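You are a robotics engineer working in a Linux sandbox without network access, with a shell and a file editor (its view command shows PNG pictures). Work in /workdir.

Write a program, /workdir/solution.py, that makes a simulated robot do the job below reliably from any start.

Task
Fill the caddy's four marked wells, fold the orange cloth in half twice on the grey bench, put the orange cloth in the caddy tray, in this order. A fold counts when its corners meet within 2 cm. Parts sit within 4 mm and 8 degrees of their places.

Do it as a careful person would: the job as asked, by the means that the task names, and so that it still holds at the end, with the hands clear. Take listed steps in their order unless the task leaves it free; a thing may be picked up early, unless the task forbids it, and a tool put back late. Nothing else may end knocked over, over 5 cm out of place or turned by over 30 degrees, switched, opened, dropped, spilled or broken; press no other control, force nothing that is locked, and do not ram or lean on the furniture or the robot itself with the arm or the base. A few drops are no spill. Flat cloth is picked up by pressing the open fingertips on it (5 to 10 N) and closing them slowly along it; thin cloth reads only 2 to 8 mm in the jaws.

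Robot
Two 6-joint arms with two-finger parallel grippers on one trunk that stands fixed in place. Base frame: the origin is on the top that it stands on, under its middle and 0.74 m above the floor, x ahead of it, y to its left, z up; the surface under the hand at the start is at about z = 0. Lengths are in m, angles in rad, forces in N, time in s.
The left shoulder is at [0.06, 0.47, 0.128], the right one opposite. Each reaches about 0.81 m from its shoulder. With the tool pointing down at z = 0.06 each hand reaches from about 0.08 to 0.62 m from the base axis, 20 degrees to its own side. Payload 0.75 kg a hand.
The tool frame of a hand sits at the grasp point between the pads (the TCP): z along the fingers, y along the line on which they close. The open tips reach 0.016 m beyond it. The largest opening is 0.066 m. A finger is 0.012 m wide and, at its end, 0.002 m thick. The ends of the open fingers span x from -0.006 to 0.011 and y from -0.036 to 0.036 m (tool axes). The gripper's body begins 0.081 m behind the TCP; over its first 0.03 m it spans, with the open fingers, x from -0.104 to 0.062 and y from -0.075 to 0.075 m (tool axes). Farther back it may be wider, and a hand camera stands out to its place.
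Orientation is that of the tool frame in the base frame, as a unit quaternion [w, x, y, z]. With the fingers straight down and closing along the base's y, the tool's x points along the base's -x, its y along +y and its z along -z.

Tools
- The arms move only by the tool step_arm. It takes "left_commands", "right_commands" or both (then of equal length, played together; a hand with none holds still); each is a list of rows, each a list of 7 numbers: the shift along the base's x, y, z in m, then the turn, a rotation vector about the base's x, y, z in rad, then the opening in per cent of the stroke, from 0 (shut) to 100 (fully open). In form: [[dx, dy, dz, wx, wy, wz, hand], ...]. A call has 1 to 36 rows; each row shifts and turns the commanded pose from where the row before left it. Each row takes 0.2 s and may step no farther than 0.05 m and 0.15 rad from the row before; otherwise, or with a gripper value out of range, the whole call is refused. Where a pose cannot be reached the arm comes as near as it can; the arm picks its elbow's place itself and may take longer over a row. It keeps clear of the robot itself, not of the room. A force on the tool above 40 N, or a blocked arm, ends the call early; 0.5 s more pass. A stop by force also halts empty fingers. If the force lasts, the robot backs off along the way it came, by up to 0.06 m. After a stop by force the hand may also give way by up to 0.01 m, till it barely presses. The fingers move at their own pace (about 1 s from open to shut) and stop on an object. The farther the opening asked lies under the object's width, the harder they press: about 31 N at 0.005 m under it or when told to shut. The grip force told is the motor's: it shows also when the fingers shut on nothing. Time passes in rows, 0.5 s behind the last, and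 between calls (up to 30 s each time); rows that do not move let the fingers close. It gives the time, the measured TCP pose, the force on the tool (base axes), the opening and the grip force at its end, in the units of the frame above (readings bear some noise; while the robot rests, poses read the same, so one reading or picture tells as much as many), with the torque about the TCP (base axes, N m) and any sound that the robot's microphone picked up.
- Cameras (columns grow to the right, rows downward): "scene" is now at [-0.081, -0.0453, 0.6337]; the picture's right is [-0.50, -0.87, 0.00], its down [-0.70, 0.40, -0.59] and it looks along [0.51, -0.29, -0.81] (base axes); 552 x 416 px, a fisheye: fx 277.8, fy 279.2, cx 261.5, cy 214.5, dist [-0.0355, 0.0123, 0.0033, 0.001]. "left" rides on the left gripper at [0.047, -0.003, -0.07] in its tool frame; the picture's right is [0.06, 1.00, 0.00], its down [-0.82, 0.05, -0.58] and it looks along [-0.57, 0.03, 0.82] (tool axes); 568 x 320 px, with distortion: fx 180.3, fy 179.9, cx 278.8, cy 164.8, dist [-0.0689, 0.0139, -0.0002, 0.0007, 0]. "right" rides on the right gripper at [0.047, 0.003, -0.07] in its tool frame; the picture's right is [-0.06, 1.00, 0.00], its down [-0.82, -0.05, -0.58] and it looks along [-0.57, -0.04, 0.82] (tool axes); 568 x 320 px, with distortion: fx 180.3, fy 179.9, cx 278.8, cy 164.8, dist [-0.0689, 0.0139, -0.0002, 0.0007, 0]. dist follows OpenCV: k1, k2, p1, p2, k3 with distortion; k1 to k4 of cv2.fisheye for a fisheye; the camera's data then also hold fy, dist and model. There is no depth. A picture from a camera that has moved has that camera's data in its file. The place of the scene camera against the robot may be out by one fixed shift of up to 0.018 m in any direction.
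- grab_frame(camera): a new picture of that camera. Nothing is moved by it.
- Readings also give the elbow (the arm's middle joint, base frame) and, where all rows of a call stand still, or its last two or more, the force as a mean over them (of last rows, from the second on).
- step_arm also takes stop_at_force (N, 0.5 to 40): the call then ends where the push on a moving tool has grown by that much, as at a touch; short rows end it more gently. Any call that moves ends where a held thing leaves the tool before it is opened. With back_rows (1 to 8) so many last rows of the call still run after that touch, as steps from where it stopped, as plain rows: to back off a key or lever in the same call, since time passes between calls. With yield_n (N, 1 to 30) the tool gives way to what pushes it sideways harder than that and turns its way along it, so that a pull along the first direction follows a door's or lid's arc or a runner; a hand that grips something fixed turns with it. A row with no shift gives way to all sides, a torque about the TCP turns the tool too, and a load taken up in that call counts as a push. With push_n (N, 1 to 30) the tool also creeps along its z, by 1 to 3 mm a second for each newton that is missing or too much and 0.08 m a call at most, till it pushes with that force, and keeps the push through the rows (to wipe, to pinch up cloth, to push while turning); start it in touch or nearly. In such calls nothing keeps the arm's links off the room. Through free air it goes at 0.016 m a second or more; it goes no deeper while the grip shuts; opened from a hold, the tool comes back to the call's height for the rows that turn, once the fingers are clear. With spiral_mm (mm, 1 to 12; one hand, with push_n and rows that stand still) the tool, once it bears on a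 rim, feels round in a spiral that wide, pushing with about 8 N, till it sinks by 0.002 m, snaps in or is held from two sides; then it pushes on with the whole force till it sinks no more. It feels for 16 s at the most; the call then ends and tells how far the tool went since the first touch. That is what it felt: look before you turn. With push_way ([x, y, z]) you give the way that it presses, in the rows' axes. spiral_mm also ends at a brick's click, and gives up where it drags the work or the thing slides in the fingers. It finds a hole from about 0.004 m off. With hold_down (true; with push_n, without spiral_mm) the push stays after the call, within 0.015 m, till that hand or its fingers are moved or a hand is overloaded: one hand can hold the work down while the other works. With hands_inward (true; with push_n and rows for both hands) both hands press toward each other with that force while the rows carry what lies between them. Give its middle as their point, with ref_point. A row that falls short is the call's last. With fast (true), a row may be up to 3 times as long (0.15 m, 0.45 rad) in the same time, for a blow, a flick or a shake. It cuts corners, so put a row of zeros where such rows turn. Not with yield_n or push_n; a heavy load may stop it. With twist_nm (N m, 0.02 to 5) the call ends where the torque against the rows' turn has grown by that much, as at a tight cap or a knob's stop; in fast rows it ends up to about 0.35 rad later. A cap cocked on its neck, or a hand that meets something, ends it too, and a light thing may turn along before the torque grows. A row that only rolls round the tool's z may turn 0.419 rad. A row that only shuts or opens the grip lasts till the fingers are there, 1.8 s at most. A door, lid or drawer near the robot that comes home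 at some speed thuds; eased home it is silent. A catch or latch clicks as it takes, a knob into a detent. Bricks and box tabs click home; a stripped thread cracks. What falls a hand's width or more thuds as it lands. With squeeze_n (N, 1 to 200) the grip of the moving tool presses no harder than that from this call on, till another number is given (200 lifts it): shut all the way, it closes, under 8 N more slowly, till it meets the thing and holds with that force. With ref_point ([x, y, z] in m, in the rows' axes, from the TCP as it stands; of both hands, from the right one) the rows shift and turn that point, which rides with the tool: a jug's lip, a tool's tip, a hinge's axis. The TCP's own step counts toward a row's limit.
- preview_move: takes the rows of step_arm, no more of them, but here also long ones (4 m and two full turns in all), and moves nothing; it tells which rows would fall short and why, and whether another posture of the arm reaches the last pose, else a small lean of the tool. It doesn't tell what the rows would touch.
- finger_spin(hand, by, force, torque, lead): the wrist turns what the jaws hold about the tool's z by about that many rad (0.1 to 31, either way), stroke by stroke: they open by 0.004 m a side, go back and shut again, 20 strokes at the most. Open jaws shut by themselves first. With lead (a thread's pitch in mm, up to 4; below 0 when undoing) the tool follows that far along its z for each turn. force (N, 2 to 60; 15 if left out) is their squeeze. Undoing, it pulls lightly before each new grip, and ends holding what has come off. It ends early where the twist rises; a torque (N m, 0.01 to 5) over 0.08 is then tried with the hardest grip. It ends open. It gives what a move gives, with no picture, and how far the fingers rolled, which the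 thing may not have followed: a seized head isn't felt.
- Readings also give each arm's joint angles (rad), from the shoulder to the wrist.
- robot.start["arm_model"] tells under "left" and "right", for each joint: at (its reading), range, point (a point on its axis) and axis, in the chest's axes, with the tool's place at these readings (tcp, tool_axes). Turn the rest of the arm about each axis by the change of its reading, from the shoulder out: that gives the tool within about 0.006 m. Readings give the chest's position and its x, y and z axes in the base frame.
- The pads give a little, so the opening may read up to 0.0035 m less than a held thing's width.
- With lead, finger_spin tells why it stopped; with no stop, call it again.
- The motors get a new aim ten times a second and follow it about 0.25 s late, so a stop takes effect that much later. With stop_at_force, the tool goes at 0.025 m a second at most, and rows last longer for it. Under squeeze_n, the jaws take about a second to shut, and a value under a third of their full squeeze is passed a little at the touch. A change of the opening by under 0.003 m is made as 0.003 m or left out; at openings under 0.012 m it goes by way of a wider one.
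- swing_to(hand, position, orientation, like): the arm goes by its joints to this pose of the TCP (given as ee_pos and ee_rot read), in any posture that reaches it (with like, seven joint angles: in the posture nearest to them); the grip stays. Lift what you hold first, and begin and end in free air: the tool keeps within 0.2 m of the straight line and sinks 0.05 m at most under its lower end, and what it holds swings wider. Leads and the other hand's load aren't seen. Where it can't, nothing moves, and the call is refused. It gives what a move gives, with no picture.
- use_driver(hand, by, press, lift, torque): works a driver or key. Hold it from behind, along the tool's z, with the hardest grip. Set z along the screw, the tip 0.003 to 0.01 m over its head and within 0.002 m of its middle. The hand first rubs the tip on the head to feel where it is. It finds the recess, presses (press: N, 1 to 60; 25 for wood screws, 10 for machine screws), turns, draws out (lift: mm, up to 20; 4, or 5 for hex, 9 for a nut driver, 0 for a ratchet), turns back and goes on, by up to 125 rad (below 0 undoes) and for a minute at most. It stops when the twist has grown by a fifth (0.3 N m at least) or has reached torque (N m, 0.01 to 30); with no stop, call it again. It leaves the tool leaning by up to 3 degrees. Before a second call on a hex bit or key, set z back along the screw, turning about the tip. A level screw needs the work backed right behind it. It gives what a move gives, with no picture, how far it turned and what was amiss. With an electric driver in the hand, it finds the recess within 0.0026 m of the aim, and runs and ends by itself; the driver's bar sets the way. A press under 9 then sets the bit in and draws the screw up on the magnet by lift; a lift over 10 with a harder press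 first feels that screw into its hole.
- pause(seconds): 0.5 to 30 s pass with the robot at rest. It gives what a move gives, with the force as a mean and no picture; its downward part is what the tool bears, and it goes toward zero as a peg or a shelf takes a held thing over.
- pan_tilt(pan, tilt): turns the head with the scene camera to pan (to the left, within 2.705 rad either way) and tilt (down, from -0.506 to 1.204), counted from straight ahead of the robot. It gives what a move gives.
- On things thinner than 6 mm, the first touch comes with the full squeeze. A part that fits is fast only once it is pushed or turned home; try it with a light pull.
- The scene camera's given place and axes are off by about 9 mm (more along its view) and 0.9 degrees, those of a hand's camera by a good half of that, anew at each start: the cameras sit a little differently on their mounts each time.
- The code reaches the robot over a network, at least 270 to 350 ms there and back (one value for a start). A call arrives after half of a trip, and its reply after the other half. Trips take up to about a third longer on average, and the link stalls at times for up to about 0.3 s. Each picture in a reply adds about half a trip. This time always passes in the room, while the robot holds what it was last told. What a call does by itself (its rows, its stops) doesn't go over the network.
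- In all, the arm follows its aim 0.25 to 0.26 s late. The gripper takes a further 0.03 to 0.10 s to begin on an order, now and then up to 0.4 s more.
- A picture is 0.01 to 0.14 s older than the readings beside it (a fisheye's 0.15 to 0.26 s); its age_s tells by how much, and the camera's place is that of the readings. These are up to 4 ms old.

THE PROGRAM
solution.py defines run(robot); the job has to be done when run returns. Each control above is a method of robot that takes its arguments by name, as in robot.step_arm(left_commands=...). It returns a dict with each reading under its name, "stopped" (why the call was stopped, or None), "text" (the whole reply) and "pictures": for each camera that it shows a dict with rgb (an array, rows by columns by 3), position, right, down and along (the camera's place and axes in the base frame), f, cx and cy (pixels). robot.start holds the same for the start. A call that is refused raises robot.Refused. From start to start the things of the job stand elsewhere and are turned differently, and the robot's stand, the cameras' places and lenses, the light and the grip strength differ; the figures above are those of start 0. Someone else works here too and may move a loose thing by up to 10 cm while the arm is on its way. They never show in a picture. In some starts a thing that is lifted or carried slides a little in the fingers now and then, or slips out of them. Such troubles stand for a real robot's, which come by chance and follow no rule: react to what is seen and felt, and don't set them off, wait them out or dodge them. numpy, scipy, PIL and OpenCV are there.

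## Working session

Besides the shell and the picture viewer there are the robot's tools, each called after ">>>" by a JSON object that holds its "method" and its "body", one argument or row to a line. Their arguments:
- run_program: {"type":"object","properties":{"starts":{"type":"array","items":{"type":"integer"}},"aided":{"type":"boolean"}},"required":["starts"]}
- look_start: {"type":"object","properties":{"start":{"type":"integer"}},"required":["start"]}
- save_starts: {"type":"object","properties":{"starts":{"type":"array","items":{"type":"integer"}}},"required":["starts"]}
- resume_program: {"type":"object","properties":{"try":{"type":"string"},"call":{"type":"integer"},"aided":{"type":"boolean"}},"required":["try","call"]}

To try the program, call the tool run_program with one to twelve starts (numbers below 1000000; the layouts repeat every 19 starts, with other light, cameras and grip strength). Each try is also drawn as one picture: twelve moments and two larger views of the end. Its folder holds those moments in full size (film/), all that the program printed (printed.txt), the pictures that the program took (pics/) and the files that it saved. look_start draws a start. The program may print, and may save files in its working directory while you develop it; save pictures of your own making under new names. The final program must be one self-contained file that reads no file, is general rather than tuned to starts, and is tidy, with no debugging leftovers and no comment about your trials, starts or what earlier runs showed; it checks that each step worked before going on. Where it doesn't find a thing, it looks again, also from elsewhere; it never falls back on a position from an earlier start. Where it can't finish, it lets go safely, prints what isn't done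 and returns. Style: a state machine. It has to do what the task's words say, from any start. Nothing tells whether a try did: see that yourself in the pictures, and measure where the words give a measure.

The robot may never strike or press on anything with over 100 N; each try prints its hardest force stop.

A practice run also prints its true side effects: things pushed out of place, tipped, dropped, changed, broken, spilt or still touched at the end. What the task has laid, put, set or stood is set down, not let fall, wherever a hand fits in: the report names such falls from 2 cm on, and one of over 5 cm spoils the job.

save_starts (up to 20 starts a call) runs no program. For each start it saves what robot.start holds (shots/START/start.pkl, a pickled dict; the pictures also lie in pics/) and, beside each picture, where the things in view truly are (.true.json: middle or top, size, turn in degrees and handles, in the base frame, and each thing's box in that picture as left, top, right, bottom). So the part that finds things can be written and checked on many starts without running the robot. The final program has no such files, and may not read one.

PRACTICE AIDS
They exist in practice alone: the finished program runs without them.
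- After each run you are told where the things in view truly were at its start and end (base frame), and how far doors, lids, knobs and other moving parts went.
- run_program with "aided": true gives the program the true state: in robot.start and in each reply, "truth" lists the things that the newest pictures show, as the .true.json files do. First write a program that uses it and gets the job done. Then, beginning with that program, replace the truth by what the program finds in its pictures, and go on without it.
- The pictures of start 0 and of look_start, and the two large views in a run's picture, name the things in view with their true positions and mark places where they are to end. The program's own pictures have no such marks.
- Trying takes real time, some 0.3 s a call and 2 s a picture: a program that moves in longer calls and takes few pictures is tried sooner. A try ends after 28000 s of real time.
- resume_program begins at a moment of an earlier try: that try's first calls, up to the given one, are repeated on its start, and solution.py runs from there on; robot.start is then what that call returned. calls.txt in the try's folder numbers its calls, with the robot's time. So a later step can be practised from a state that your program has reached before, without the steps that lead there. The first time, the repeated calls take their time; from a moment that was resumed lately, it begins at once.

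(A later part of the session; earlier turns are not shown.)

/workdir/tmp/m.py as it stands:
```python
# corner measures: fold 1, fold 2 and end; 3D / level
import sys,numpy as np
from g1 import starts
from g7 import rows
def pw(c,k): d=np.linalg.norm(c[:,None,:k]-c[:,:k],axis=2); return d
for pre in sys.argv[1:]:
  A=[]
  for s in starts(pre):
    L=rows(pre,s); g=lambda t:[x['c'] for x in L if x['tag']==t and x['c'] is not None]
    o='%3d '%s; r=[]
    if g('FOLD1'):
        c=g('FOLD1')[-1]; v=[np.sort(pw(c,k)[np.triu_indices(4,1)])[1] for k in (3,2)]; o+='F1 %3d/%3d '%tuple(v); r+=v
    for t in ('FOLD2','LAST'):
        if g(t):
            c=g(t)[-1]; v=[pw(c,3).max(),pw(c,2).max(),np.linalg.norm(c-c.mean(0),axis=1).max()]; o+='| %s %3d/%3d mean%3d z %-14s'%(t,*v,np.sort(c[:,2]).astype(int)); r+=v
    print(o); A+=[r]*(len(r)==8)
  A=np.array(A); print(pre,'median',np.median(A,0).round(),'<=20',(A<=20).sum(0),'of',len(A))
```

>>> {"method": "run_program", "body": {
  "starts": [41,45,47,48,51,52,55,40,49,54,56,50],
  "aided": true
}}

```text
start 41: the program ran to its end; ended at 644 s after 372 calls; force stops 0; side effects: none; picture: runs/084_start41/film.png
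truly, at the start (base frame, m): teal caddy middle [0.516, -0.179, 0.014], turned 108.0 degrees; small spray bottle middle [0.201, -0.143, 0.05], turned -166.0 degrees; lens brush middle [0.18, -0.049, 0.048], turned 2.0 degrees; swab tube middle [0.533, -0.012, 0.04], turned 11.0 degrees; air duster can middle [0.358, 0.005, 0.05], turned -92.0 degrees; orange cloth middle [0.323, 0.14, 0.02], its own corners [[0.249, 0.206, 0.016], [0.293, 0.138, 0.003], [0.28, 0.088, 0.001], [0.392, 0.219, 0.001]], 27% lying open; grey bench top [0.341, -0.025, 0.0], turned -90.0 degrees; caddy tray top [0.542, -0.171, 0.004], turned 108.0 degrees; white panel meter middle [0.326, -0.36, 0.021], turned -90.0 degrees; black panel meter middle [0.246, -0.36, 0.021], turned -90.0 degrees; grey panel meter middle [0.406, -0.36, 0.021], turned -90.0 degrees; red mushroom head middle [0.364, -0.438, 0.013], turned -90.0 degrees; black pointer knob middle [0.298, -0.438, 0.01], turned -90.0 degrees; yellow patch lead middle [0.325, 0.434, 0.003]; blue pointer knob middle [0.237, -0.438, 0.01], turned -90.0 degrees; purple patch lead middle [0.237, 0.434, 0.003]
truly, at the end (base frame, m): teal caddy middle [0.516, -0.179, 0.014], turned 108.0 degrees; small spray bottle middle [0.445, -0.279, 0.054], turned -162.0 degrees; lens brush middle [0.43, -0.233, 0.052], turned 17.0 degrees; swab tube middle [0.416, -0.188, 0.044], turned 50.0 degrees; air duster can middle [0.401, -0.138, 0.054], turned -163.0 degrees; orange cloth middle [0.543, -0.209, 0.016], its own corners [[0.608, -0.141, 0.008], [0.581, -0.152, 0.019], [0.476, -0.154, 0.005], [0.611, -0.139, 0.005]], 26% lying open; grey bench top [0.341, -0.025, 0.0], turned -90.0 degrees; caddy tray top [0.542, -0.171, 0.004], turned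 108.0 degrees; purple network plug middle [0.217, 0.57, 0.007], turned 0.0 degrees; purple network plug middle [0.259, 0.57, 0.007], turned 0.0 degrees; purple patch lead middle [0.237, 0.434, 0.003]; blue pointer knob middle [0.237, -0.438, 0.01], turned -90.0 degrees; black pointer knob middle [0.298, -0.438, 0.01], turned -90.0 degrees; yellow network plug middle [0.305, 0.57, 0.007], turned 0.0 degrees; black panel meter middle [0.246, -0.36, 0.021], turned -90.0 degrees; red mushroom head middle [0.364, -0.438, 0.013], turned -90.0 degrees
Not done: the cloth is not in the tray

start 45: the program ran to its end; ended at 859 s after 455 calls; force stops 0; side effects: none; picture: runs/084_start45/film.png
truly, at the start (base frame, m): teal caddy middle [0.529, -0.148, 0.014], turned 85.0 degrees; small spray bottle middle [0.457, 0.096, 0.05], turned 63.0 degrees; lens brush middle [0.273, -0.11, 0.048], turned 42.0 degrees; swab tube middle [0.235, -0.026, 0.04], turned -132.0 degrees; air duster can middle [0.123, -0.139, 0.05], turned 26.0 degrees; orange cloth middle [0.307, 0.121, 0.019], its own corners [[0.244, 0.207, 0.03], [0.286, 0.12, 0.001], [0.255, 0.084, 0.006], [0.375, 0.183, 0.001]], 26% lying open; grey bench top [0.341, -0.025, 0.0], turned -90.0 degrees; caddy tray top [0.557, -0.15, 0.004], turned 85.0 degrees; white panel meter middle [0.326, -0.36, 0.021], turned -90.0 degrees; black panel meter middle [0.246, -0.36, 0.021], turned -90.0 degrees; grey panel meter middle [0.406, -0.36, 0.021], turned -90.0 degrees; yellow patch lead middle [0.325, 0.434, 0.003]; purple patch lead middle [0.237, 0.434, 0.003]; red mushroom head middle [0.364, -0.438, 0.013], turned -90.0 degrees; black pointer knob middle [0.298, -0.438, 0.01],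 turned -90.0 degrees; blue pointer knob middle [0.237, -0.438, 0.01], turned -90.0 degrees
truly, at the end (base frame, m): teal caddy middle [0.534, -0.152, 0.014], turned 69.0 degrees; small spray bottle middle [0.416, -0.185, 0.054], turned 23.0 degrees; lens brush middle [0.434, -0.139, 0.052], turned 1.0 degrees; swab tube middle [0.45, -0.097, 0.044], turned -175.0 degrees; air duster can middle [0.469, -0.048, 0.054], turned -15.0 degrees; orange cloth middle [0.625, 0.079, 0.005], its own corners [[0.722, 0.107, 0.001], [0.701, 0.121, 0.009], [0.703, 0.112, 0.002], [0.663, 0.102, 0.002]], 28% lying open; grey bench top [0.341, -0.025, 0.0], turned -90.0 degrees; caddy tray top [0.56, -0.162, 0.004], turned 69.0 degrees; blue pointer knob middle [0.237, -0.438, 0.01], turned -90.0 degrees; purple network plug middle [0.217, 0.57, 0.007], turned 0.0 degrees; black pointer knob middle [0.298, -0.438, 0.01], turned -90.0 degrees; purple network plug middle [0.259, 0.57, 0.007], turned 0.0 degrees; purple patch lead middle [0.237, 0.434, 0.003]; black panel meter middle [0.246, -0.36, 0.021], turned -90.0 degrees; yellow network plug middle [0.305, 0.57, 0.007], turned 0.0 degrees; red mushroom head middle [0.364, -0.438, 0.013], turned -90.0 degrees
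Not done: the cloth is not in the tray

start 47: the program ran to its end; ended at 885 s after 456 calls; force stops 1, the hardest at 40 N; side effects: none; picture: runs/084_start47/film.png
truly, at the start (base frame, m): teal caddy middle [0.327, -0.186, 0.014], turned -86.0 degrees; small spray bottle middle [0.493, -0.134, 0.05], turned 58.0 degrees; lens brush middle [0.098, -0.083, 0.048], turned -86.0 degrees; swab tube middle [0.178, 0.065, 0.04], turned 121.0 degrees; air duster can middle [0.498, -0.022, 0.05], turned -6.0 degrees; orange cloth middle [0.371, 0.208, 0.02], its own corners [[0.321, 0.284, 0.006], [0.36, 0.205, 0.001], [0.314, 0.182, 0.006], [0.446, 0.281, 0.001]], 24% lying open; grey bench top [0.341, -0.025, 0.0], turned -90.0 degrees; caddy tray top [0.299, -0.188, 0.004], turned -86.0 degrees; white panel meter middle [0.326, -0.36, 0.021], turned -90.0 degrees; black panel meter middle [0.246, -0.36, 0.021], turned -90.0 degrees; grey panel meter middle [0.406, -0.36, 0.021], turned -90.0 degrees; red mushroom head middle [0.364, -0.438, 0.013], turned -90.0 degrees; black pointer knob middle [0.298, -0.438, 0.01], turned -90.0 degrees; blue pointer knob middle [0.237, -0.438, 0.01], turned -90.0 degrees; yellow stop collar middle [0.441, -0.443, 0.005], turned -90.0 degrees; yellow patch lead middle [0.325, 0.434, 0.003]
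truly, at the end (base frame, m): teal caddy middle [0.327, -0.186, 0.014], turned -86.0 degrees; small spray bottle middle [0.42, -0.105, 0.054], turned 42.0 degrees; lens brush middle [0.424, -0.154, 0.052], turned -96.0 degrees; swab tube middle [0.427, -0.2, 0.044], turned 103.0 degrees; air duster can middle [0.431, -0.252, 0.054], turned -69.0 degrees; orange cloth middle [0.298, -0.203, 0.01], its own corners [[0.344, -0.121, 0.015], [0.345, -0.136, 0.005], [0.34, -0.133, 0.007], [0.357, -0.134, 0.017]], 26% lying open; grey bench top [0.341, -0.025, 0.0], turned -90.0 degrees; caddy tray top [0.299, -0.188, 0.004], turned -86.0 degrees; blue pointer knob middle [0.237, -0.438, 0.01], turned -90.0 degrees; black pointer knob middle [0.298, -0.438, 0.01], turned -90.0 degrees; black panel meter middle [0.246, -0.36, 0.021], turned -90.0 degrees; purple network plug middle [0.217, 0.57, 0.007], turned 0.0 degrees; purple patch lead middle [0.237, 0.434, 0.003]; purple network plug middle [0.259, 0.57, 0.007], turned 0.0 degrees; white panel meter middle [0.326, -0.36, 0.021], turned -90.0 degrees; red mushroom head middle [0.364, -0.438, 0.013], turned -90.0 degrees
Done.

start 48: the program ran to its end; ended at 805 s after 444 calls; force stops 1, the hardest at 40 N; side effects: none; picture: runs/084_start48/film.png
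truly, at the start (base frame, m): teal caddy middle [0.432, -0.151, 0.014], turned 77.0 degrees; small spray bottle middle [0.457, 0.091, 0.05], turned 85.0 degrees; lens brush middle [0.229, -0.024, 0.048], turned 118.0 degrees; swab tube middle [0.326, 0.013, 0.04], turned 76.0 degrees; air duster can middle [0.193, 0.044, 0.05], turned -169.0 degrees; orange cloth middle [0.395, 0.181, 0.017], its own corners [[0.3, 0.232, 0.005], [0.365, 0.179, 0.001], [0.414, 0.127, 0.039], [0.45, 0.285, 0.001]], 33% lying open; grey bench top [0.341, -0.025, 0.0], turned -90.0 degrees; caddy tray top [0.459, -0.157, 0.004], turned 77.0 degrees; yellow patch lead middle [0.326, 0.434, 0.003]; black panel meter middle [0.246, -0.36, 0.021], turned -90.0 degrees; white panel meter middle [0.326, -0.36, 0.021], turned -90.0 degrees; purple patch lead middle [0.238, 0.434, 0.003]; grey panel meter middle [0.406, -0.36, 0.021], turned -90.0 degrees; blue pointer knob middle [0.237, -0.438, 0.01], turned -90.0 degrees; black pointer knob middle [0.298, -0.438, 0.01], turned -90.0 degrees; red mushroom head middle [0.364, -0.438, 0.013], turned -90.0 degrees
truly, at the end (base frame, m): teal caddy middle [0.394, -0.129, 0.014], turned 95.0 degrees; small spray bottle middle [0.302, -0.212, 0.054], turned 48.0 degrees; lens brush middle [0.297, -0.163, 0.052], turned 126.0 degrees; swab tube middle [0.293, -0.115, 0.044], turned 153.0 degrees; air duster can middle [0.29, -0.065, 0.054], turned 157.0 degrees; orange cloth middle [0.395, -0.155, 0.015], its own corners [[0.459, -0.111, 0.007], [0.424, -0.137, 0.015], [0.432, -0.079, 0.018], [0.455, -0.106, 0.005]], 22% lying open; grey bench top [0.341, -0.025, 0.0], turned -90.0 degrees; caddy tray top [0.421, -0.127, 0.004], turned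 95.0 degrees; blue pointer knob middle [0.237, -0.438, 0.01], turned -90.0 degrees; black pointer knob middle [0.298, -0.438, 0.01], turned -90.0 degrees; purple network plug middle [0.217, 0.569, 0.007], turned 0.0 degrees; black panel meter middle [0.246, -0.36, 0.021], turned -90.0 degrees; purple network plug middle [0.259, 0.569, 0.007], turned 0.0 degrees; purple patch lead middle [0.238, 0.434, 0.003]; red mushroom head middle [0.364, -0.438, 0.013], turned -90.0 degrees; yellow network plug middle [0.305, 0.569, 0.007], turned 0.0 degrees
Done.

start 51: the program ran to its end; ended at 719 s after 381 calls; force stops 0; side effects: none; picture: runs/084_start51/film.png
truly, at the start (base frame, m): teal caddy middle [0.327, -0.2, 0.014], turned -80.0 degrees; small spray bottle middle [0.532, -0.025, 0.05], turned 106.0 degrees; lens brush middle [0.347, -0.007, 0.048], turned 149.0 degrees; swab tube middle [0.129, 0.016, 0.04], turned 85.0 degrees; air duster can middle [0.246, 0.084, 0.05], turned -63.0 degrees; orange cloth middle [0.363, 0.21, 0.019], its own corners [[0.277, 0.269, 0.035], [0.343, 0.215, 0.001], [0.331, 0.155, 0.029], [0.383, 0.319, 0.001]], 29% lying open; grey bench top [0.341, -0.025, 0.0], turned -90.0 degrees; caddy tray top [0.3, -0.205, 0.004], turned -80.0 degrees; grey panel meter middle [0.406, -0.36, 0.021], turned -90.0 degrees; white panel meter middle [0.326, -0.36, 0.021], turned -90.0 degrees; black panel meter middle [0.246, -0.36, 0.021], turned -90.0 degrees; red mushroom head middle [0.364, -0.438, 0.013], turned -90.0 degrees; black pointer knob middle [0.298, -0.438, 0.01], turned -90.0 degrees; yellow stop collar middle [0.441, -0.443, 0.005], turned -90.0 degrees; blue pointer knob middle [0.237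, -0.438, 0.01], turned -90.0 degrees; yellow patch lead middle [0.326, 0.434, 0.003]
truly, at the end (base frame, m): teal caddy middle [0.327, -0.2, 0.014], turned -80.0 degrees; small spray bottle middle [0.41, -0.109, 0.054], turned 76.0 degrees; lens brush middle [0.419, -0.158, 0.052], turned -179.0 degrees; swab tube middle [0.428, -0.202, 0.044], turned 76.0 degrees; air duster can middle [0.437, -0.253, 0.054], turned -58.0 degrees; orange cloth middle [0.301, -0.225, 0.011], its own corners [[0.355, -0.157, 0.02], [0.363, -0.161, 0.02], [0.346, -0.145, 0.016], [0.342, -0.143, 0.011]], 26% lying open; grey bench top [0.341, -0.025, 0.0], turned -90.0 degrees; caddy tray top [0.3, -0.205, 0.004], turned -80.0 degrees; blue pointer knob middle [0.237, -0.438, 0.01], turned -90.0 degrees; black pointer knob middle [0.298, -0.438, 0.01], turned -90.0 degrees; black panel meter middle [0.246, -0.36, 0.021], turned -90.0 degrees; purple network plug middle [0.217, 0.569, 0.007], turned 0.0 degrees; purple patch lead middle [0.238, 0.434, 0.003]; red mushroom head middle [0.364, -0.438, 0.013], turned -90.0 degrees; purple network plug middle [0.259, 0.569, 0.007], turned 0.0 degrees; white panel meter middle [0.326, -0.36, 0.021], turned -90.0 degrees
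Done.

start 52: the program ran to its end; ended at 685 s after 372 calls; force stops 0; side effects: none; picture: runs/084_start52/film.png
truly, at the start (base frame, m): teal caddy middle [0.295, -0.151, 0.014], turned -90.0 degrees; small spray bottle middle [0.337, 0.062, 0.05], turned -97.0 degrees; lens brush middle [0.397, 0.099, 0.048], turned -120.0 degrees; swab tube middle [0.52, 0.0, 0.04], turned 117.0 degrees; air duster can middle [0.23, 0.008, 0.05], turned 141.0 degrees; orange cloth middle [0.381, 0.261, 0.02], its own corners [[0.3, 0.298, 0.019], [0.354, 0.262, 0.003], [0.353, 0.197, 0.015], [0.416, 0.362, 0.001]], 28% lying open; grey bench top [0.341, 0.025, 0.0], turned -90.0 degrees; caddy tray top [0.267, -0.151, 0.004], turned -90.0 degrees; white panel meter middle [0.326, -0.31, 0.021], turned -90.0 degrees; grey panel meter middle [0.406, -0.31, 0.021], turned -90.0 degrees; black panel meter middle [0.246, -0.31, 0.021], turned -90.0 degrees; red mushroom head middle [0.364, -0.388, 0.013], turned -90.0 degrees; black pointer knob middle [0.298, -0.388, 0.01], turned -90.0 degrees; blue pointer knob middle [0.237, -0.388, 0.01], turned -90.0 degrees; yellow stop collar middle [0.441, -0.393, 0.005], turned -90.0 degrees; yellow patch lead middle [0.325, 0.484, 0.003]
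truly, at the end (base frame, m): teal caddy middle [0.295, -0.151, 0.014], turned -90.0 degrees; small spray bottle middle [0.393, -0.076, 0.054], turned -120.0 degrees; lens brush middle [0.393, -0.125, 0.052], turned -135.0 degrees; swab tube middle [0.393, -0.171, 0.044], turned 73.0 degrees; air duster can middle [0.392, -0.223, 0.054], turned 132.0 degrees; orange cloth middle [0.266, -0.155, 0.01], its own corners [[0.323, -0.091, 0.007], [0.318, -0.094, 0.021], [0.328, -0.076, 0.011], [0.332, -0.109, 0.007]], 27% lying open; grey bench top [0.341, 0.025, 0.0], turned -90.0 degrees; caddy tray top [0.267, -0.151, 0.004], turned -90.0 degrees; purple patch lead middle [0.237, 0.484, 0.003]; blue pointer knob middle [0.237, -0.388, 0.01], turned -90.0 degrees; black pointer knob middle [0.298, -0.388, 0.01], turned -90.0 degrees; purple network plug middle [0.217, 0.62, 0.007], turned 0.0 degrees; yellow patch lead middle [0.325, 0.484, 0.003]; red mushroom head middle [0.364, -0.388, 0.013], turned -90.0 degrees; purple network plug middle [0.259, 0.62, 0.007], turned 0.0 degrees; black panel meter middle [0.246, -0.31, 0.021], turned -90.0 degrees
Done.

start 55: the program ran to its end; ended at 691 s after 362 calls; force stops 0; side effects: none; picture: runs/084_start55/film.png
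truly, at the start (base frame, m): teal caddy middle [0.307, -0.144, 0.014], turned -79.0 degrees; small spray bottle middle [0.519, -0.037, 0.05], turned -24.0 degrees; lens brush middle [0.255, 0.113, 0.048], turned 115.0 degrees; swab tube middle [0.304, 0.053, 0.04], turned -46.0 degrees; air duster can middle [0.209, 0.048, 0.05], turned 170.0 degrees; orange cloth middle [0.393, 0.251, 0.02], its own corners [[0.309, 0.291, 0.01], [0.362, 0.243, 0.001], [0.367, 0.221, 0.011], [0.486, 0.322, 0.001]], 27% lying open; grey bench top [0.341, 0.025, 0.0], turned -90.0 degrees; caddy tray top [0.28, -0.149, 0.004], turned -79.0 degrees; black panel meter middle [0.246, -0.31, 0.021], turned -90.0 degrees; white panel meter middle [0.326, -0.31, 0.021], turned -90.0 degrees; grey panel meter middle [0.406, -0.31, 0.021], turned -90.0 degrees; black pointer knob middle [0.298, -0.388, 0.01], turned -90.0 degrees; blue pointer knob middle [0.237, -0.388, 0.01], turned -90.0 degrees; yellow patch lead middle [0.325, 0.484, 0.003]; purple patch lead middle [0.237, 0.484, 0.003]; red mushroom head middle [0.364, -0.388, 0.013], turned -90.0 degrees
truly, at the end (base frame, m): teal caddy middle [0.307, -0.144, 0.014], turned -79.0 degrees; small spray bottle middle [0.389, -0.052, 0.054], turned 18.0 degrees; lens brush middle [0.399, -0.099, 0.052], turned -153.0 degrees; swab tube middle [0.408, -0.145, 0.044], turned -69.0 degrees; air duster can middle [0.417, -0.197, 0.054], turned 170.0 degrees; orange cloth middle [0.281, -0.164, 0.011], its own corners [[0.338, -0.089, 0.009], [0.326, -0.097, 0.021], [0.33, -0.085, 0.006], [0.331, -0.094, 0.007]], 26% lying open; grey bench top [0.341, 0.025, 0.0], turned -90.0 degrees; caddy tray top [0.28, -0.149, 0.004], turned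 -79.0 degrees; purple patch lead middle [0.237, 0.484, 0.003]; blue pointer knob middle [0.237, -0.388, 0.01], turned -90.0 degrees; black pointer knob middle [0.298, -0.388, 0.01], turned -90.0 degrees; red mushroom head middle [0.364, -0.388, 0.013], turned -90.0 degrees; purple network plug middle [0.217, 0.62, 0.007], turned 0.0 degrees; yellow patch lead middle [0.325, 0.484, 0.003]; black panel meter middle [0.246, -0.31, 0.021], turned -90.0 degrees; purple network plug middle [0.259, 0.62, 0.007], turned 0.0 degrees
Done.

start 40: the program ran to its end; ended at 671 s after 357 calls; force stops 0; side effects: none; picture: runs/084_start40/film.png
truly, at the start (base frame, m): teal caddy middle [0.348, -0.215, 0.014], turned -91.0 degrees; small spray bottle middle [0.213, 0.121, 0.05], turned -128.0 degrees; lens brush middle [0.494, -0.028, 0.048], turned 159.0 degrees; swab tube middle [0.298, -0.034, 0.04], turned 46.0 degrees; air duster can middle [0.218, -0.021, 0.05], turned -30.0 degrees; orange cloth middle [0.363, 0.215, 0.019], its own corners [[0.291, 0.273, 0.012], [0.35, 0.22, 0.001], [0.323, 0.176, 0.025], [0.419, 0.305, 0.001]], 29% lying open; grey bench top [0.341, -0.025, 0.0], turned -90.0 degrees; caddy tray top [0.321, -0.214, 0.004], turned -91.0 degrees; white panel meter middle [0.326, -0.36, 0.021], turned -90.0 degrees; grey panel meter middle [0.406, -0.36, 0.021], turned -90.0 degrees; black panel meter middle [0.246, -0.36, 0.021], turned -90.0 degrees; red mushroom head middle [0.364, -0.438, 0.013], turned -90.0 degrees; black pointer knob middle [0.298, -0.438, 0.01], turned -90.0 degrees; yellow stop collar middle [0.441, -0.443, 0.005], turned -90.0 degrees; blue pointer knob middle [0.237, -0.438, 0.01], turned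 -90.0 degrees; yellow patch lead middle [0.325, 0.434, 0.003]
truly, at the end (base frame, m): teal caddy middle [0.348, -0.215, 0.014], turned -91.0 degrees; small spray bottle middle [0.448, -0.142, 0.054], turned -128.0 degrees; lens brush middle [0.448, -0.191, 0.052], turned -154.0 degrees; swab tube middle [0.447, -0.236, 0.044], turned -17.0 degrees; air duster can middle [0.446, -0.288, 0.054], turned -39.0 degrees; orange cloth middle [0.306, -0.239, 0.011], its own corners [[0.358, -0.158, 0.005], [0.328, -0.141, 0.016], [0.377, -0.19, 0.007], [0.377, -0.199, 0.011]], 29% lying open; grey bench top [0.341, -0.025, 0.0], turned -90.0 degrees; caddy tray top [0.321, -0.214, 0.004], turned -91.0 degrees; blue pointer knob middle [0.237, -0.438, 0.01], turned -90.0 degrees; black pointer knob middle [0.298, -0.438, 0.01], turned -90.0 degrees; black panel meter middle [0.246, -0.36, 0.021], turned -90.0 degrees; purple patch lead middle [0.237, 0.434, 0.003]; purple network plug middle [0.217, 0.57, 0.007], turned 0.0 degrees; purple network plug middle [0.259, 0.57, 0.007], turned 0.0 degrees; red mushroom head middle [0.364, -0.438, 0.013], turned -90.0 degrees; white panel meter middle [0.326, -0.36, 0.021], turned -90.0 degrees
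Not done: the cloth is not in the tray

start 49: the program ran to its end; ended at 982 s after 521 calls; force stops 1, the hardest at 40 N; side effects: none; picture: runs/084_start49/film.png
truly, at the start (base frame, m): teal caddy middle [0.283, -0.191, 0.014], turned -82.0 degrees; small spray bottle middle [0.184, 0.095, 0.05], turned -57.0 degrees; lens brush middle [0.475, 0.086, 0.048], turned -14.0 degrees; swab tube middle [0.483, -0.114, 0.04], turned -50.0 degrees; air duster can middle [0.363, -0.024, 0.05], turned -63.0 degrees; orange cloth middle [0.363, 0.191, 0.02], its own corners [[0.298, 0.258, 0.015], [0.345, 0.192, 0.001], [0.309, 0.155, 0.001], [0.442, 0.245, 0.001]], 24% lying open; grey bench top [0.341, -0.025, 0.0], turned -90.0 degrees; caddy tray top [0.256, -0.195, 0.004], turned -82.0 degrees; white panel meter middle [0.326, -0.36, 0.021], turned -90.0 degrees; black panel meter middle [0.246, -0.36, 0.021], turned -90.0 degrees; grey panel meter middle [0.406, -0.36, 0.021], turned -90.0 degrees; red mushroom head middle [0.364, -0.438, 0.013], turned -90.0 degrees; yellow patch lead middle [0.326, 0.434, 0.003]; black pointer knob middle [0.298, -0.438, 0.01], turned -90.0 degrees; blue pointer knob middle [0.237, -0.438, 0.01], turned -90.0 degrees; purple patch lead middle [0.238, 0.434, 0.003]
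truly, at the end (base frame, m): teal caddy middle [0.283, -0.191, 0.014], turned -82.0 degrees; small spray bottle middle [0.37, -0.104, 0.054], turned -97.0 degrees; lens brush middle [0.377, -0.154, 0.052], turned -26.0 degrees; swab tube middle [0.384, -0.198, 0.044], turned -5.0 degrees; air duster can middle [0.391, -0.249, 0.054], turned -75.0 degrees; orange cloth middle [0.251, -0.217, 0.012], its own corners [[0.308, -0.137, 0.021], [0.271, -0.156, 0.032], [0.302, -0.143, 0.007], [0.284, -0.166, 0.006]], 25% lying open; grey bench top [0.341, -0.025, 0.0], turned -90.0 degrees; caddy tray top [0.256, -0.195, 0.004], turned -82.0 degrees; blue pointer knob middle [0.237, -0.438, 0.01], turned -90.0 degrees; black pointer knob middle [0.298, -0.438, 0.01], turned -90.0 degrees; black panel meter middle [0.246, -0.36, 0.021], turned -90.0 degrees; purple network plug middle [0.217, 0.569, 0.007], turned 0.0 degrees; purple network plug middle [0.259, 0.569, 0.007], turned 0.0 degrees; purple patch lead middle [0.238, 0.434, 0.003]; red mushroom head middle [0.364, -0.438, 0.013], turned -90.0 degrees; white panel meter middle [0.326, -0.36, 0.021], turned -90.0 degrees
Done.

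start 54: the program ran to its end; ended at 813 s after 449 calls; force stops 0; side effects: none; picture: runs/084_start54/film.png
truly, at the start (base frame, m): teal caddy middle [0.321, -0.179, 0.014], turned -85.0 degrees; small spray bottle middle [0.227, 0.073, 0.05], turned 87.0 degrees; lens brush middle [0.358, -0.008, 0.048], turned -159.0 degrees; swab tube middle [0.427, -0.011, 0.04], turned 175.0 degrees; air duster can middle [0.141, -0.033, 0.05], turned -3.0 degrees; orange cloth middle [0.388, 0.184, 0.019], its own corners [[0.3, 0.239, 0.022], [0.367, 0.189, 0.001], [0.359, 0.126, 0.012], [0.447, 0.275, 0.001]], 29% lying open; grey bench top [0.341, -0.025, 0.0], turned -90.0 degrees; caddy tray top [0.294, -0.181, 0.004], turned -85.0 degrees; white panel meter middle [0.326, -0.36, 0.021], turned -90.0 degrees; grey panel meter middle [0.406, -0.36, 0.021], turned -90.0 degrees; black panel meter middle [0.246, -0.36, 0.021], turned -90.0 degrees; yellow patch lead middle [0.326, 0.434, 0.003]; red mushroom head middle [0.364, -0.438, 0.013], turned -90.0 degrees; black pointer knob middle [0.298, -0.438, 0.01], turned -90.0 degrees; purple patch lead middle [0.238, 0.434, 0.003]; blue pointer knob middle [0.237, -0.438, 0.01], turned -90.0 degrees
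truly, at the end (base frame, m): teal caddy middle [0.321, -0.179, 0.014], turned -85.0 degrees; small spray bottle middle [0.413, -0.098, 0.054], turned 39.0 degrees; lens brush middle [0.417, -0.146, 0.052], turned -126.0 degrees; swab tube middle [0.421, -0.191, 0.044], turned -127.0 degrees; air duster can middle [0.425, -0.243, 0.054], turned -16.0 degrees; orange cloth middle [0.296, -0.204, 0.012], its own corners [[0.364, -0.133, 0.011], [0.36, -0.179, 0.011], [0.36, -0.143, 0.005], [0.347, -0.157, 0.017]], 24% lying open; grey bench top [0.341, -0.025, 0.0], turned -90.0 degrees; caddy tray top [0.294, -0.181, 0.004], turned -85.0 degrees; blue pointer knob middle [0.237, -0.438, 0.01], turned -90.0 degrees; black pointer knob middle [0.298, -0.438, 0.01], turned -90.0 degrees; purple network plug middle [0.217, 0.569, 0.007], turned 0.0 degrees; purple network plug middle [0.259, 0.569, 0.007], turned 0.0 degrees; purple patch lead middle [0.238, 0.434, 0.003]; black panel meter middle [0.246, -0.36, 0.021], turned -90.0 degrees; red mushroom head middle [0.364, -0.438, 0.013], turned -90.0 degrees; yellow network plug middle [0.305, 0.57, 0.007], turned 0.0 degrees
Done.

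start 56: the program ran to its end; ended at 1059 s after 558 calls; force stops 0; side effects: none; picture: runs/084_start56/film.png
truly, at the start (base frame, m): teal caddy middle [0.417, -0.303, 0.014], turned -83.0 degrees; small spray bottle middle [0.182, -0.139, 0.05], turned -121.0 degrees; lens brush middle [0.274, -0.12, 0.048], turned -148.0 degrees; swab tube middle [0.417, -0.11, 0.04], turned 39.0 degrees; air duster can middle [0.213, -0.027, 0.05], turned -125.0 degrees; orange cloth middle [0.394, 0.078, 0.018], its own corners [[0.297, 0.093, 0.021], [0.359, 0.062, 0.003], [0.386, 0.014, 0.01], [0.4, 0.172, 0.001]], 29% lying open; grey bench top [0.341, -0.125, 0.0], turned -90.0 degrees; caddy tray top [0.39, -0.307, 0.004], turned -83.0 degrees; white panel meter middle [0.326, -0.46, 0.021], turned -90.0 degrees; black panel meter middle [0.246, -0.46, 0.021], turned -90.0 degrees; grey panel meter middle [0.406, -0.46, 0.021], turned -90.0 degrees; yellow patch lead middle [0.326, 0.334, 0.003]; purple patch lead middle [0.238, 0.334, 0.003]; black pointer knob middle [0.298, -0.538, 0.01], turned -90.0 degrees; red mushroom head middle [0.364, -0.538, 0.013], turned -90.0 degrees; blue pointer knob middle [0.237, -0.538, 0.01], turned -90.0 degrees
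truly, at the end (base frame, m): teal caddy middle [0.417, -0.303, 0.014], turned -83.0 degrees; small spray bottle middle [0.507, -0.219, 0.054], turned -161.0 degrees; lens brush middle [0.513, -0.267, 0.052], turned -125.0 degrees; swab tube middle [0.518, -0.312, 0.044], turned 59.0 degrees; air duster can middle [0.524, -0.363, 0.054], turned -124.0 degrees; orange cloth middle [0.388, -0.34, 0.014], its own corners [[0.45, -0.287, 0.005], [0.419, -0.243, 0.005], [0.453, -0.282, 0.021], [0.448, -0.314, 0.007]], 26% lying open; grey bench top [0.341, -0.125, 0.0], turned -90.0 degrees; caddy tray top [0.39, -0.306, 0.004], turned -83.0 degrees; black panel meter middle [0.246, -0.46, 0.021], turned -90.0 degrees; white panel meter middle [0.326, -0.46, 0.021], turned -90.0 degrees; purple network plug middle [0.217, 0.469, 0.007], turned 0.0 degrees; purple network plug middle [0.259, 0.469, 0.007], turned 0.0 degrees; green network plug middle [0.217, 0.551, 0.007], turned 180.0 degrees; green network plug middle [0.259, 0.551, 0.007], turned 180.0 degrees; blue pointer knob middle [0.237, -0.538, 0.01], turned -90.0 degrees; yellow network plug middle [0.305, 0.469, 0.007], turned 0.0 degrees
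Not done: the cloth is not in the tray

start 50: the program ran to its end; ended at 856 s after 449 calls; force stops 0; side effects: none; picture: runs/084_start50/film.png
truly, at the start (base frame, m): teal caddy middle [0.333, -0.15, 0.014], turned -88.0 degrees; small spray bottle middle [0.425, 0.03, 0.05], turned 118.0 degrees; lens brush middle [0.367, 0.043, 0.048], turned 144.0 degrees; swab tube middle [0.267, 0.153, 0.04], turned 179.0 degrees; air duster can middle [0.295, 0.084, 0.05], turned 105.0 degrees; orange cloth middle [0.363, 0.211, 0.019], its own corners [[0.293, 0.271, 0.013], [0.349, 0.213, 0.001], [0.311, 0.169, 0.011], [0.437, 0.275, 0.003]], 24% lying open; grey bench top [0.341, 0.025, 0.0], turned -90.0 degrees; caddy tray top [0.305, -0.151, 0.004], turned -88.0 degrees; white panel meter middle [0.326, -0.31, 0.021], turned -90.0 degrees; grey panel meter middle [0.406, -0.31, 0.021], turned -90.0 degrees; black panel meter middle [0.246, -0.31, 0.021], turned -90.0 degrees; red mushroom head middle [0.364, -0.388, 0.013], turned -90.0 degrees; black pointer knob middle [0.298, -0.388, 0.01], turned -90.0 degrees; yellow patch lead middle [0.325, 0.484, 0.003]; blue pointer knob middle [0.237, -0.388, 0.01], turned -90.0 degrees; purple patch lead middle [0.237, 0.484, 0.003]
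truly, at the end (base frame, m): teal caddy middle [0.333, -0.15, 0.014], turned -88.0 degrees; small spray bottle middle [0.429, -0.073, 0.054], turned 87.0 degrees; lens brush middle [0.431, -0.122, 0.052], turned 164.0 degrees; swab tube middle [0.433, -0.168, 0.044], turned 139.0 degrees; air duster can middle [0.433, -0.219, 0.054], turned 108.0 degrees; orange cloth middle [0.36, 0.12, 0.003], its own corners [[0.217, 0.165, 0.012], [0.485, 0.187, 0.001], [0.505, 0.187, 0.01], [0.234, 0.191, 0.014]], 52% lying open; grey bench top [0.341, 0.025, 0.0], turned -90.0 degrees; caddy tray top [0.306, -0.151, 0.004], turned -88.0 degrees; purple patch lead middle [0.237, 0.484, 0.003]; blue pointer knob middle [0.237, -0.388, 0.01], turned -90.0 degrees; yellow patch lead middle [0.325, 0.484, 0.003]; black pointer knob middle [0.298, -0.388, 0.01], turned -90.0 degrees; purple network plug middle [0.217, 0.62, 0.007], turned 0.0 degrees; purple network plug middle [0.259, 0.62, 0.007], turned 0.0 degrees; red mushroom head middle [0.364, -0.388, 0.013], turned -90.0 degrees; yellow network plug middle [0.305, 0.62, 0.007], turned 0.0 degrees
Not done: the cloth is not folded twice; the cloth is not in the tray
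```

```bash
cd /workdir; cp -r dev dev_084; cd tmp; python m.py 084; python q.py 084 | sed -E 's/low([012])\/[^ ]*/low\1/g' | cut -c1-420
```

```text
 40 F1  25/ 25 | FOLD2  40/ 33 mean 23 z [ 2  2  5 28] | LAST  76/ 75 mean 44 z [ 5  7 11 16] 
 41 F1  21/ 21 | FOLD2 117/115 mean 79 z [ 1  2  7 19] | LAST 135/135 mean 93 z [ 5  5  8 19] 
 45 F1  42/ 42 | FOLD2  56/ 56 mean 34 z [1 2 2 6]     | LAST  59/ 59 mean 35 z [1 2 2 9]     
 47 F1  24/ 21 | FOLD2  31/ 30 mean 18 z [ 1  2  9 11] | LAST  19/ 18 mean 12 z [ 5  7 15 17] 
 48 F1  61/ 61 | FOLD2  64/ 61 mean 41 z [ 3  4  4 22] | LAST  58/ 58 mean 34 z [ 5  7 15 18] 
 49 F1  23/ 23 | FOLD2  39/ 38 mean 22 z [ 2  3 14 25] | LAST  43/ 41 mean 26 z [ 6  7 21 32] 
 50 F1  31/ 31 | LAST 288/288 mean144 z [ 1 10 12 14] 
 51 F1   8/  2 | FOLD2  20/ 14 mean 11 z [ 3  9 16 17] | LAST  29/ 27 mean 15 z [11 16 20 20] 
 52 F1  25/ 25 | FOLD2  30/ 30 mean 17 z [ 2  4  5 12] | LAST  33/ 33 mean 18 z [ 7  7 11 21] 
 54 F1  62/ 62 | FOLD2  39/ 39 mean 22 z [ 1  6  8 11] | LAST  46/ 46 mean 26 z [ 5 11 11 17] 
 55 F1   8/  6 | FOLD2  26/ 21 mean 18 z [ 1  3  7 18] | LAST  19/ 14 mean 12 z [ 6  7  9 21] 
 56 F1  24/ 24 | FOLD2  38/ 38 mean 21 z [ 1  1  3 17] | LAST  76/ 76 mean 45 z [ 5  5  7 21] 
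084 median [24. 24. 39. 38. 22. 46. 46. 26.] <=20 [2 2 0 1 4 2 2 4] of 11
--40: #124 A0.29 dragF #138 A0.3 dragN #153 A0.52 dragF #167 A0.72 #182 PINCH215 spread #200 A0.98 #215 PINCH214 low1 low1 low1 #238 **FOLD1[12,25] #243 A0.51 turn-93[ #252 A0.5 [12,25] #269 PINCH61 bare0.0 low1 low1 low1 #296 **FOLD2[8,19,27,28,31,40] #301 A0.26 turn-3[ #310 A0.27 [9,21,21,27,29,40] #322 CARRY #330 **END[9,16,21,25,26,36] #338 **END[11,16,27,29,38,50] #346 **END[13,22,30,35,51,61] #354 **END[9,36,37
--41: #141 A0.3 dragF #155 A0.61 dragN #169 A0.5 dragF #183 A0.76 dragN #197 A1.02 #212 PINCH228 low1 low1 low1 #235 **FOLD1[9,21] #240 A0.52 turn-85[ #249 A0.51 [8,20] #266 PINCH79 bare0.0 low0 low0 low1 #295 **FOLD2[13,20,24] #300 A0.29 turn4[ #309 A0.28 [13,19,24] #320!!the lower half of the cloth has stayed behind #326 A0.27 #337 CARRY #345 **END[4,23,27] #353 **END[4,24,28] #361 **END[4,29,33] #369 **END[4,31,35
--45: #145 A0.29 dragF #159 A0.48 dragN #173 A0.62 dragF #187 A0.64 dragN #201 A0.63 #216 PINCH213 spread #235 A1.04 #251 PINCH194 low1 low1 low1 #275 **FOLD1[19,42] #280 A0.55 turn-88[ #289 A0.53 [19,43] #305 PINCH76 bare0.0 low0 low1 low1 #333 **FOLD2[10,19,24,39,42,56] #338 A0.29 turn-17[ #347 A0.29 [10,20,25,40,42,58] #361!!the cloth is not in the fingers #367 A0.28 #369!!the folded cloth is not where it was #373
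--47: #156 A0.25 dragF #170 A0.45 dragN #184 A0.65 dragF #198 A0.66 dragN #212 A0.71 #227 PINCH214 spread #244 A0.97 #260 PINCH234 low0 low0 spread #284 A0.98 #299 PINCH219 low0 low0 spread #323 A0.98 #338 PINCH218 low0 low0 low0 #361 **FOLD1[17,24] #366 A0.5 turn-85[ #375 A0.49 [18,24] #391 PINCH71 bare0.0 low0 low0 low0 #419 **FOLD2[12,17,19,20,26,31] #424 A0.26 turn-19[ #433 A0.26 [13,18,20,20,27,31] #445 CARRY #4
--48: #128 A0.41 dragN #142 A0.51 dragF #154 A0.51 dragF #168 A0.75 #185 PINCH121 spread #203 A0.73 dragF #214 A0.74 #221!!stopped in row 3 (left hand): the arm was blocked  #225 A0.74 dragF #239 A0.78 #256 PINCH167 spread #273 A0.76 dragF #287 A0.91 dragN #301 A0.84 #317 PINCH222 low1 low1 low1 #340 **FOLD1[5,61] #345 A0.52 turn-93[ #354 A0.48 [7,58] #371 PINCH48 bare0.0 low1 low1 low0 #400 **FOLD2[7,35,41,52,57,64]
--49: #172 A0.28 dragF #186 A0.46 dragN #200 A0.66 #216 PINCH209 spread #233 A1.02 dragF #243 A1.02 #244!!stopped in row 19 (left hand): the force on the to #248 A1.02 dragN #262 A1.03 #277 PINCH190 spread #294 A1.02 #309 PINCH215 low0 low0 spread #333 A1.03 #348 PINCH218 low1 low0 spread #372 A0.99 #387 PINCH223 low0 low0 low0 #410 **FOLD1[12,23] #415 A0.54 turn-91[ #424 A0.52 [12,23] #439 PINCH63 bare0.0 low1 low0 
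--50: #137 A0.27 dragF #151 A0.29 dragN #165 A0.46 dragF #179 A0.53 #197 PINCH136 spread #216 A0.69 #233 PINCH227 spread #252 A0.99 #269 PINCH220 low1 low1 low1 #291 **FOLD1[21,31] #296 A0.53 turn-90[ #305 A0.52 [21,31] #310!!the cloth's corner is not where it was #314 A0.52 #319!!the cloth's corner is not where it was #323 A0.52 #328!!the cloth's corner is not where it was #332 A0.52 #337!!the cloth's corner is not 
--51: #33!!stopped in row 4 (right hand): the held thing left #173 A0.32 dragF #187 A0.42 dragN #201 A0.49 dragF #214 A0.62 #229 PINCH218 spread #248 A1.02 #264 PINCH216 low1 low1 low1 #287 **FOLD1[7,8] #292 A0.53 turn-89[ #301 A0.53 [8,9] #317 PINCH76 bare0.0 low0 low1 low1 #344 **FOLD2[6,8,10,13,15,20] #349 A0.28 turn-4[ #358 A0.28 [6,9,10,14,16,21] #370 CARRY #378 **END[6,8,15,21,23,29]
--52: #179 A0.29 dragF #193 A0.41 dragN #207 A0.51 #222 PINCH219 spread #240 A0.98 #254 PINCH215 low1 low1 low1 #277 **FOLD1[15,25] #282 A0.55 turn-104[ #291 A0.52 [12,28] #306 PINCH69 bare0.0 low1 low1 low1 #335 **FOLD2[9,11,17,20,22,30] #340 A0.27 turn-16[ #349 A0.27 [9,12,17,19,21,30] #361 CARRY #369 **END[15,16,20,22,24,33]
--54: #134 A0.29 dragF #148 A0.42 dragN #162 A0.5 #181 PINCH225 spread #199 A0.98 #215 PINCH218 #218!!the cloth is not in the fingers #222 A0.98 #237 PINCH207 #240!!the cloth is not in the fingers #244 A0.97 #262 PINCH231 low0 low0 spread #287 A0.84 #303 PINCH215 low0 low1 low1 #326 **FOLD1[30,62] #331 A0.49 turn-99[ #340 A0.47 [30,63] turn-8[ #349 A0.47 [30,63] #364 PINCH82 bare0.0 low1 low1 low1 #393 **FOLD2[12,18,
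--55: #130!!stopped in row 5 (right hand): the held thing left #164 A0.27 dragF #178 A0.34 dragN #192 A0.47 #208 PINCH215 spread #226 A0.91 #241 PINCH208 low1 low1 low1 #264 **FOLD1[8,8] #269 A0.47 turn-92[ #279 A0.47 [7,9] #295 PINCH70 bare0.0 low1 low1 low1 #324 **FOLD2[3,6,7,23,24,26] #329 A0.24 turn15[ #338 A0.24 [3,7,7,15,17,18] #351 CARRY #359 **END[8,9,9,15,18,19]
--56: #116 A0.33 dragF #130 A0.35 dragN #144 A0.44 dragF #158 A0.65 #176 PINCH125 spread #194 A0.77 dragF #207 A0.81 #211!!the arm fell short of its aim #215 A0.81 dragN #229 A0.82 #233!!the arm fell short of its aim #237 A0.82 dragF #251 A0.86 #255!!the arm fell short of its aim #259 A0.86 dragN #273 A0.86 #288 PINCH166 spread #306 A0.97 dragF #320 A0.97 #336 PINCH177 spread #354 A0.89 dragF #366 A0.9 #381 PINCH214 
```

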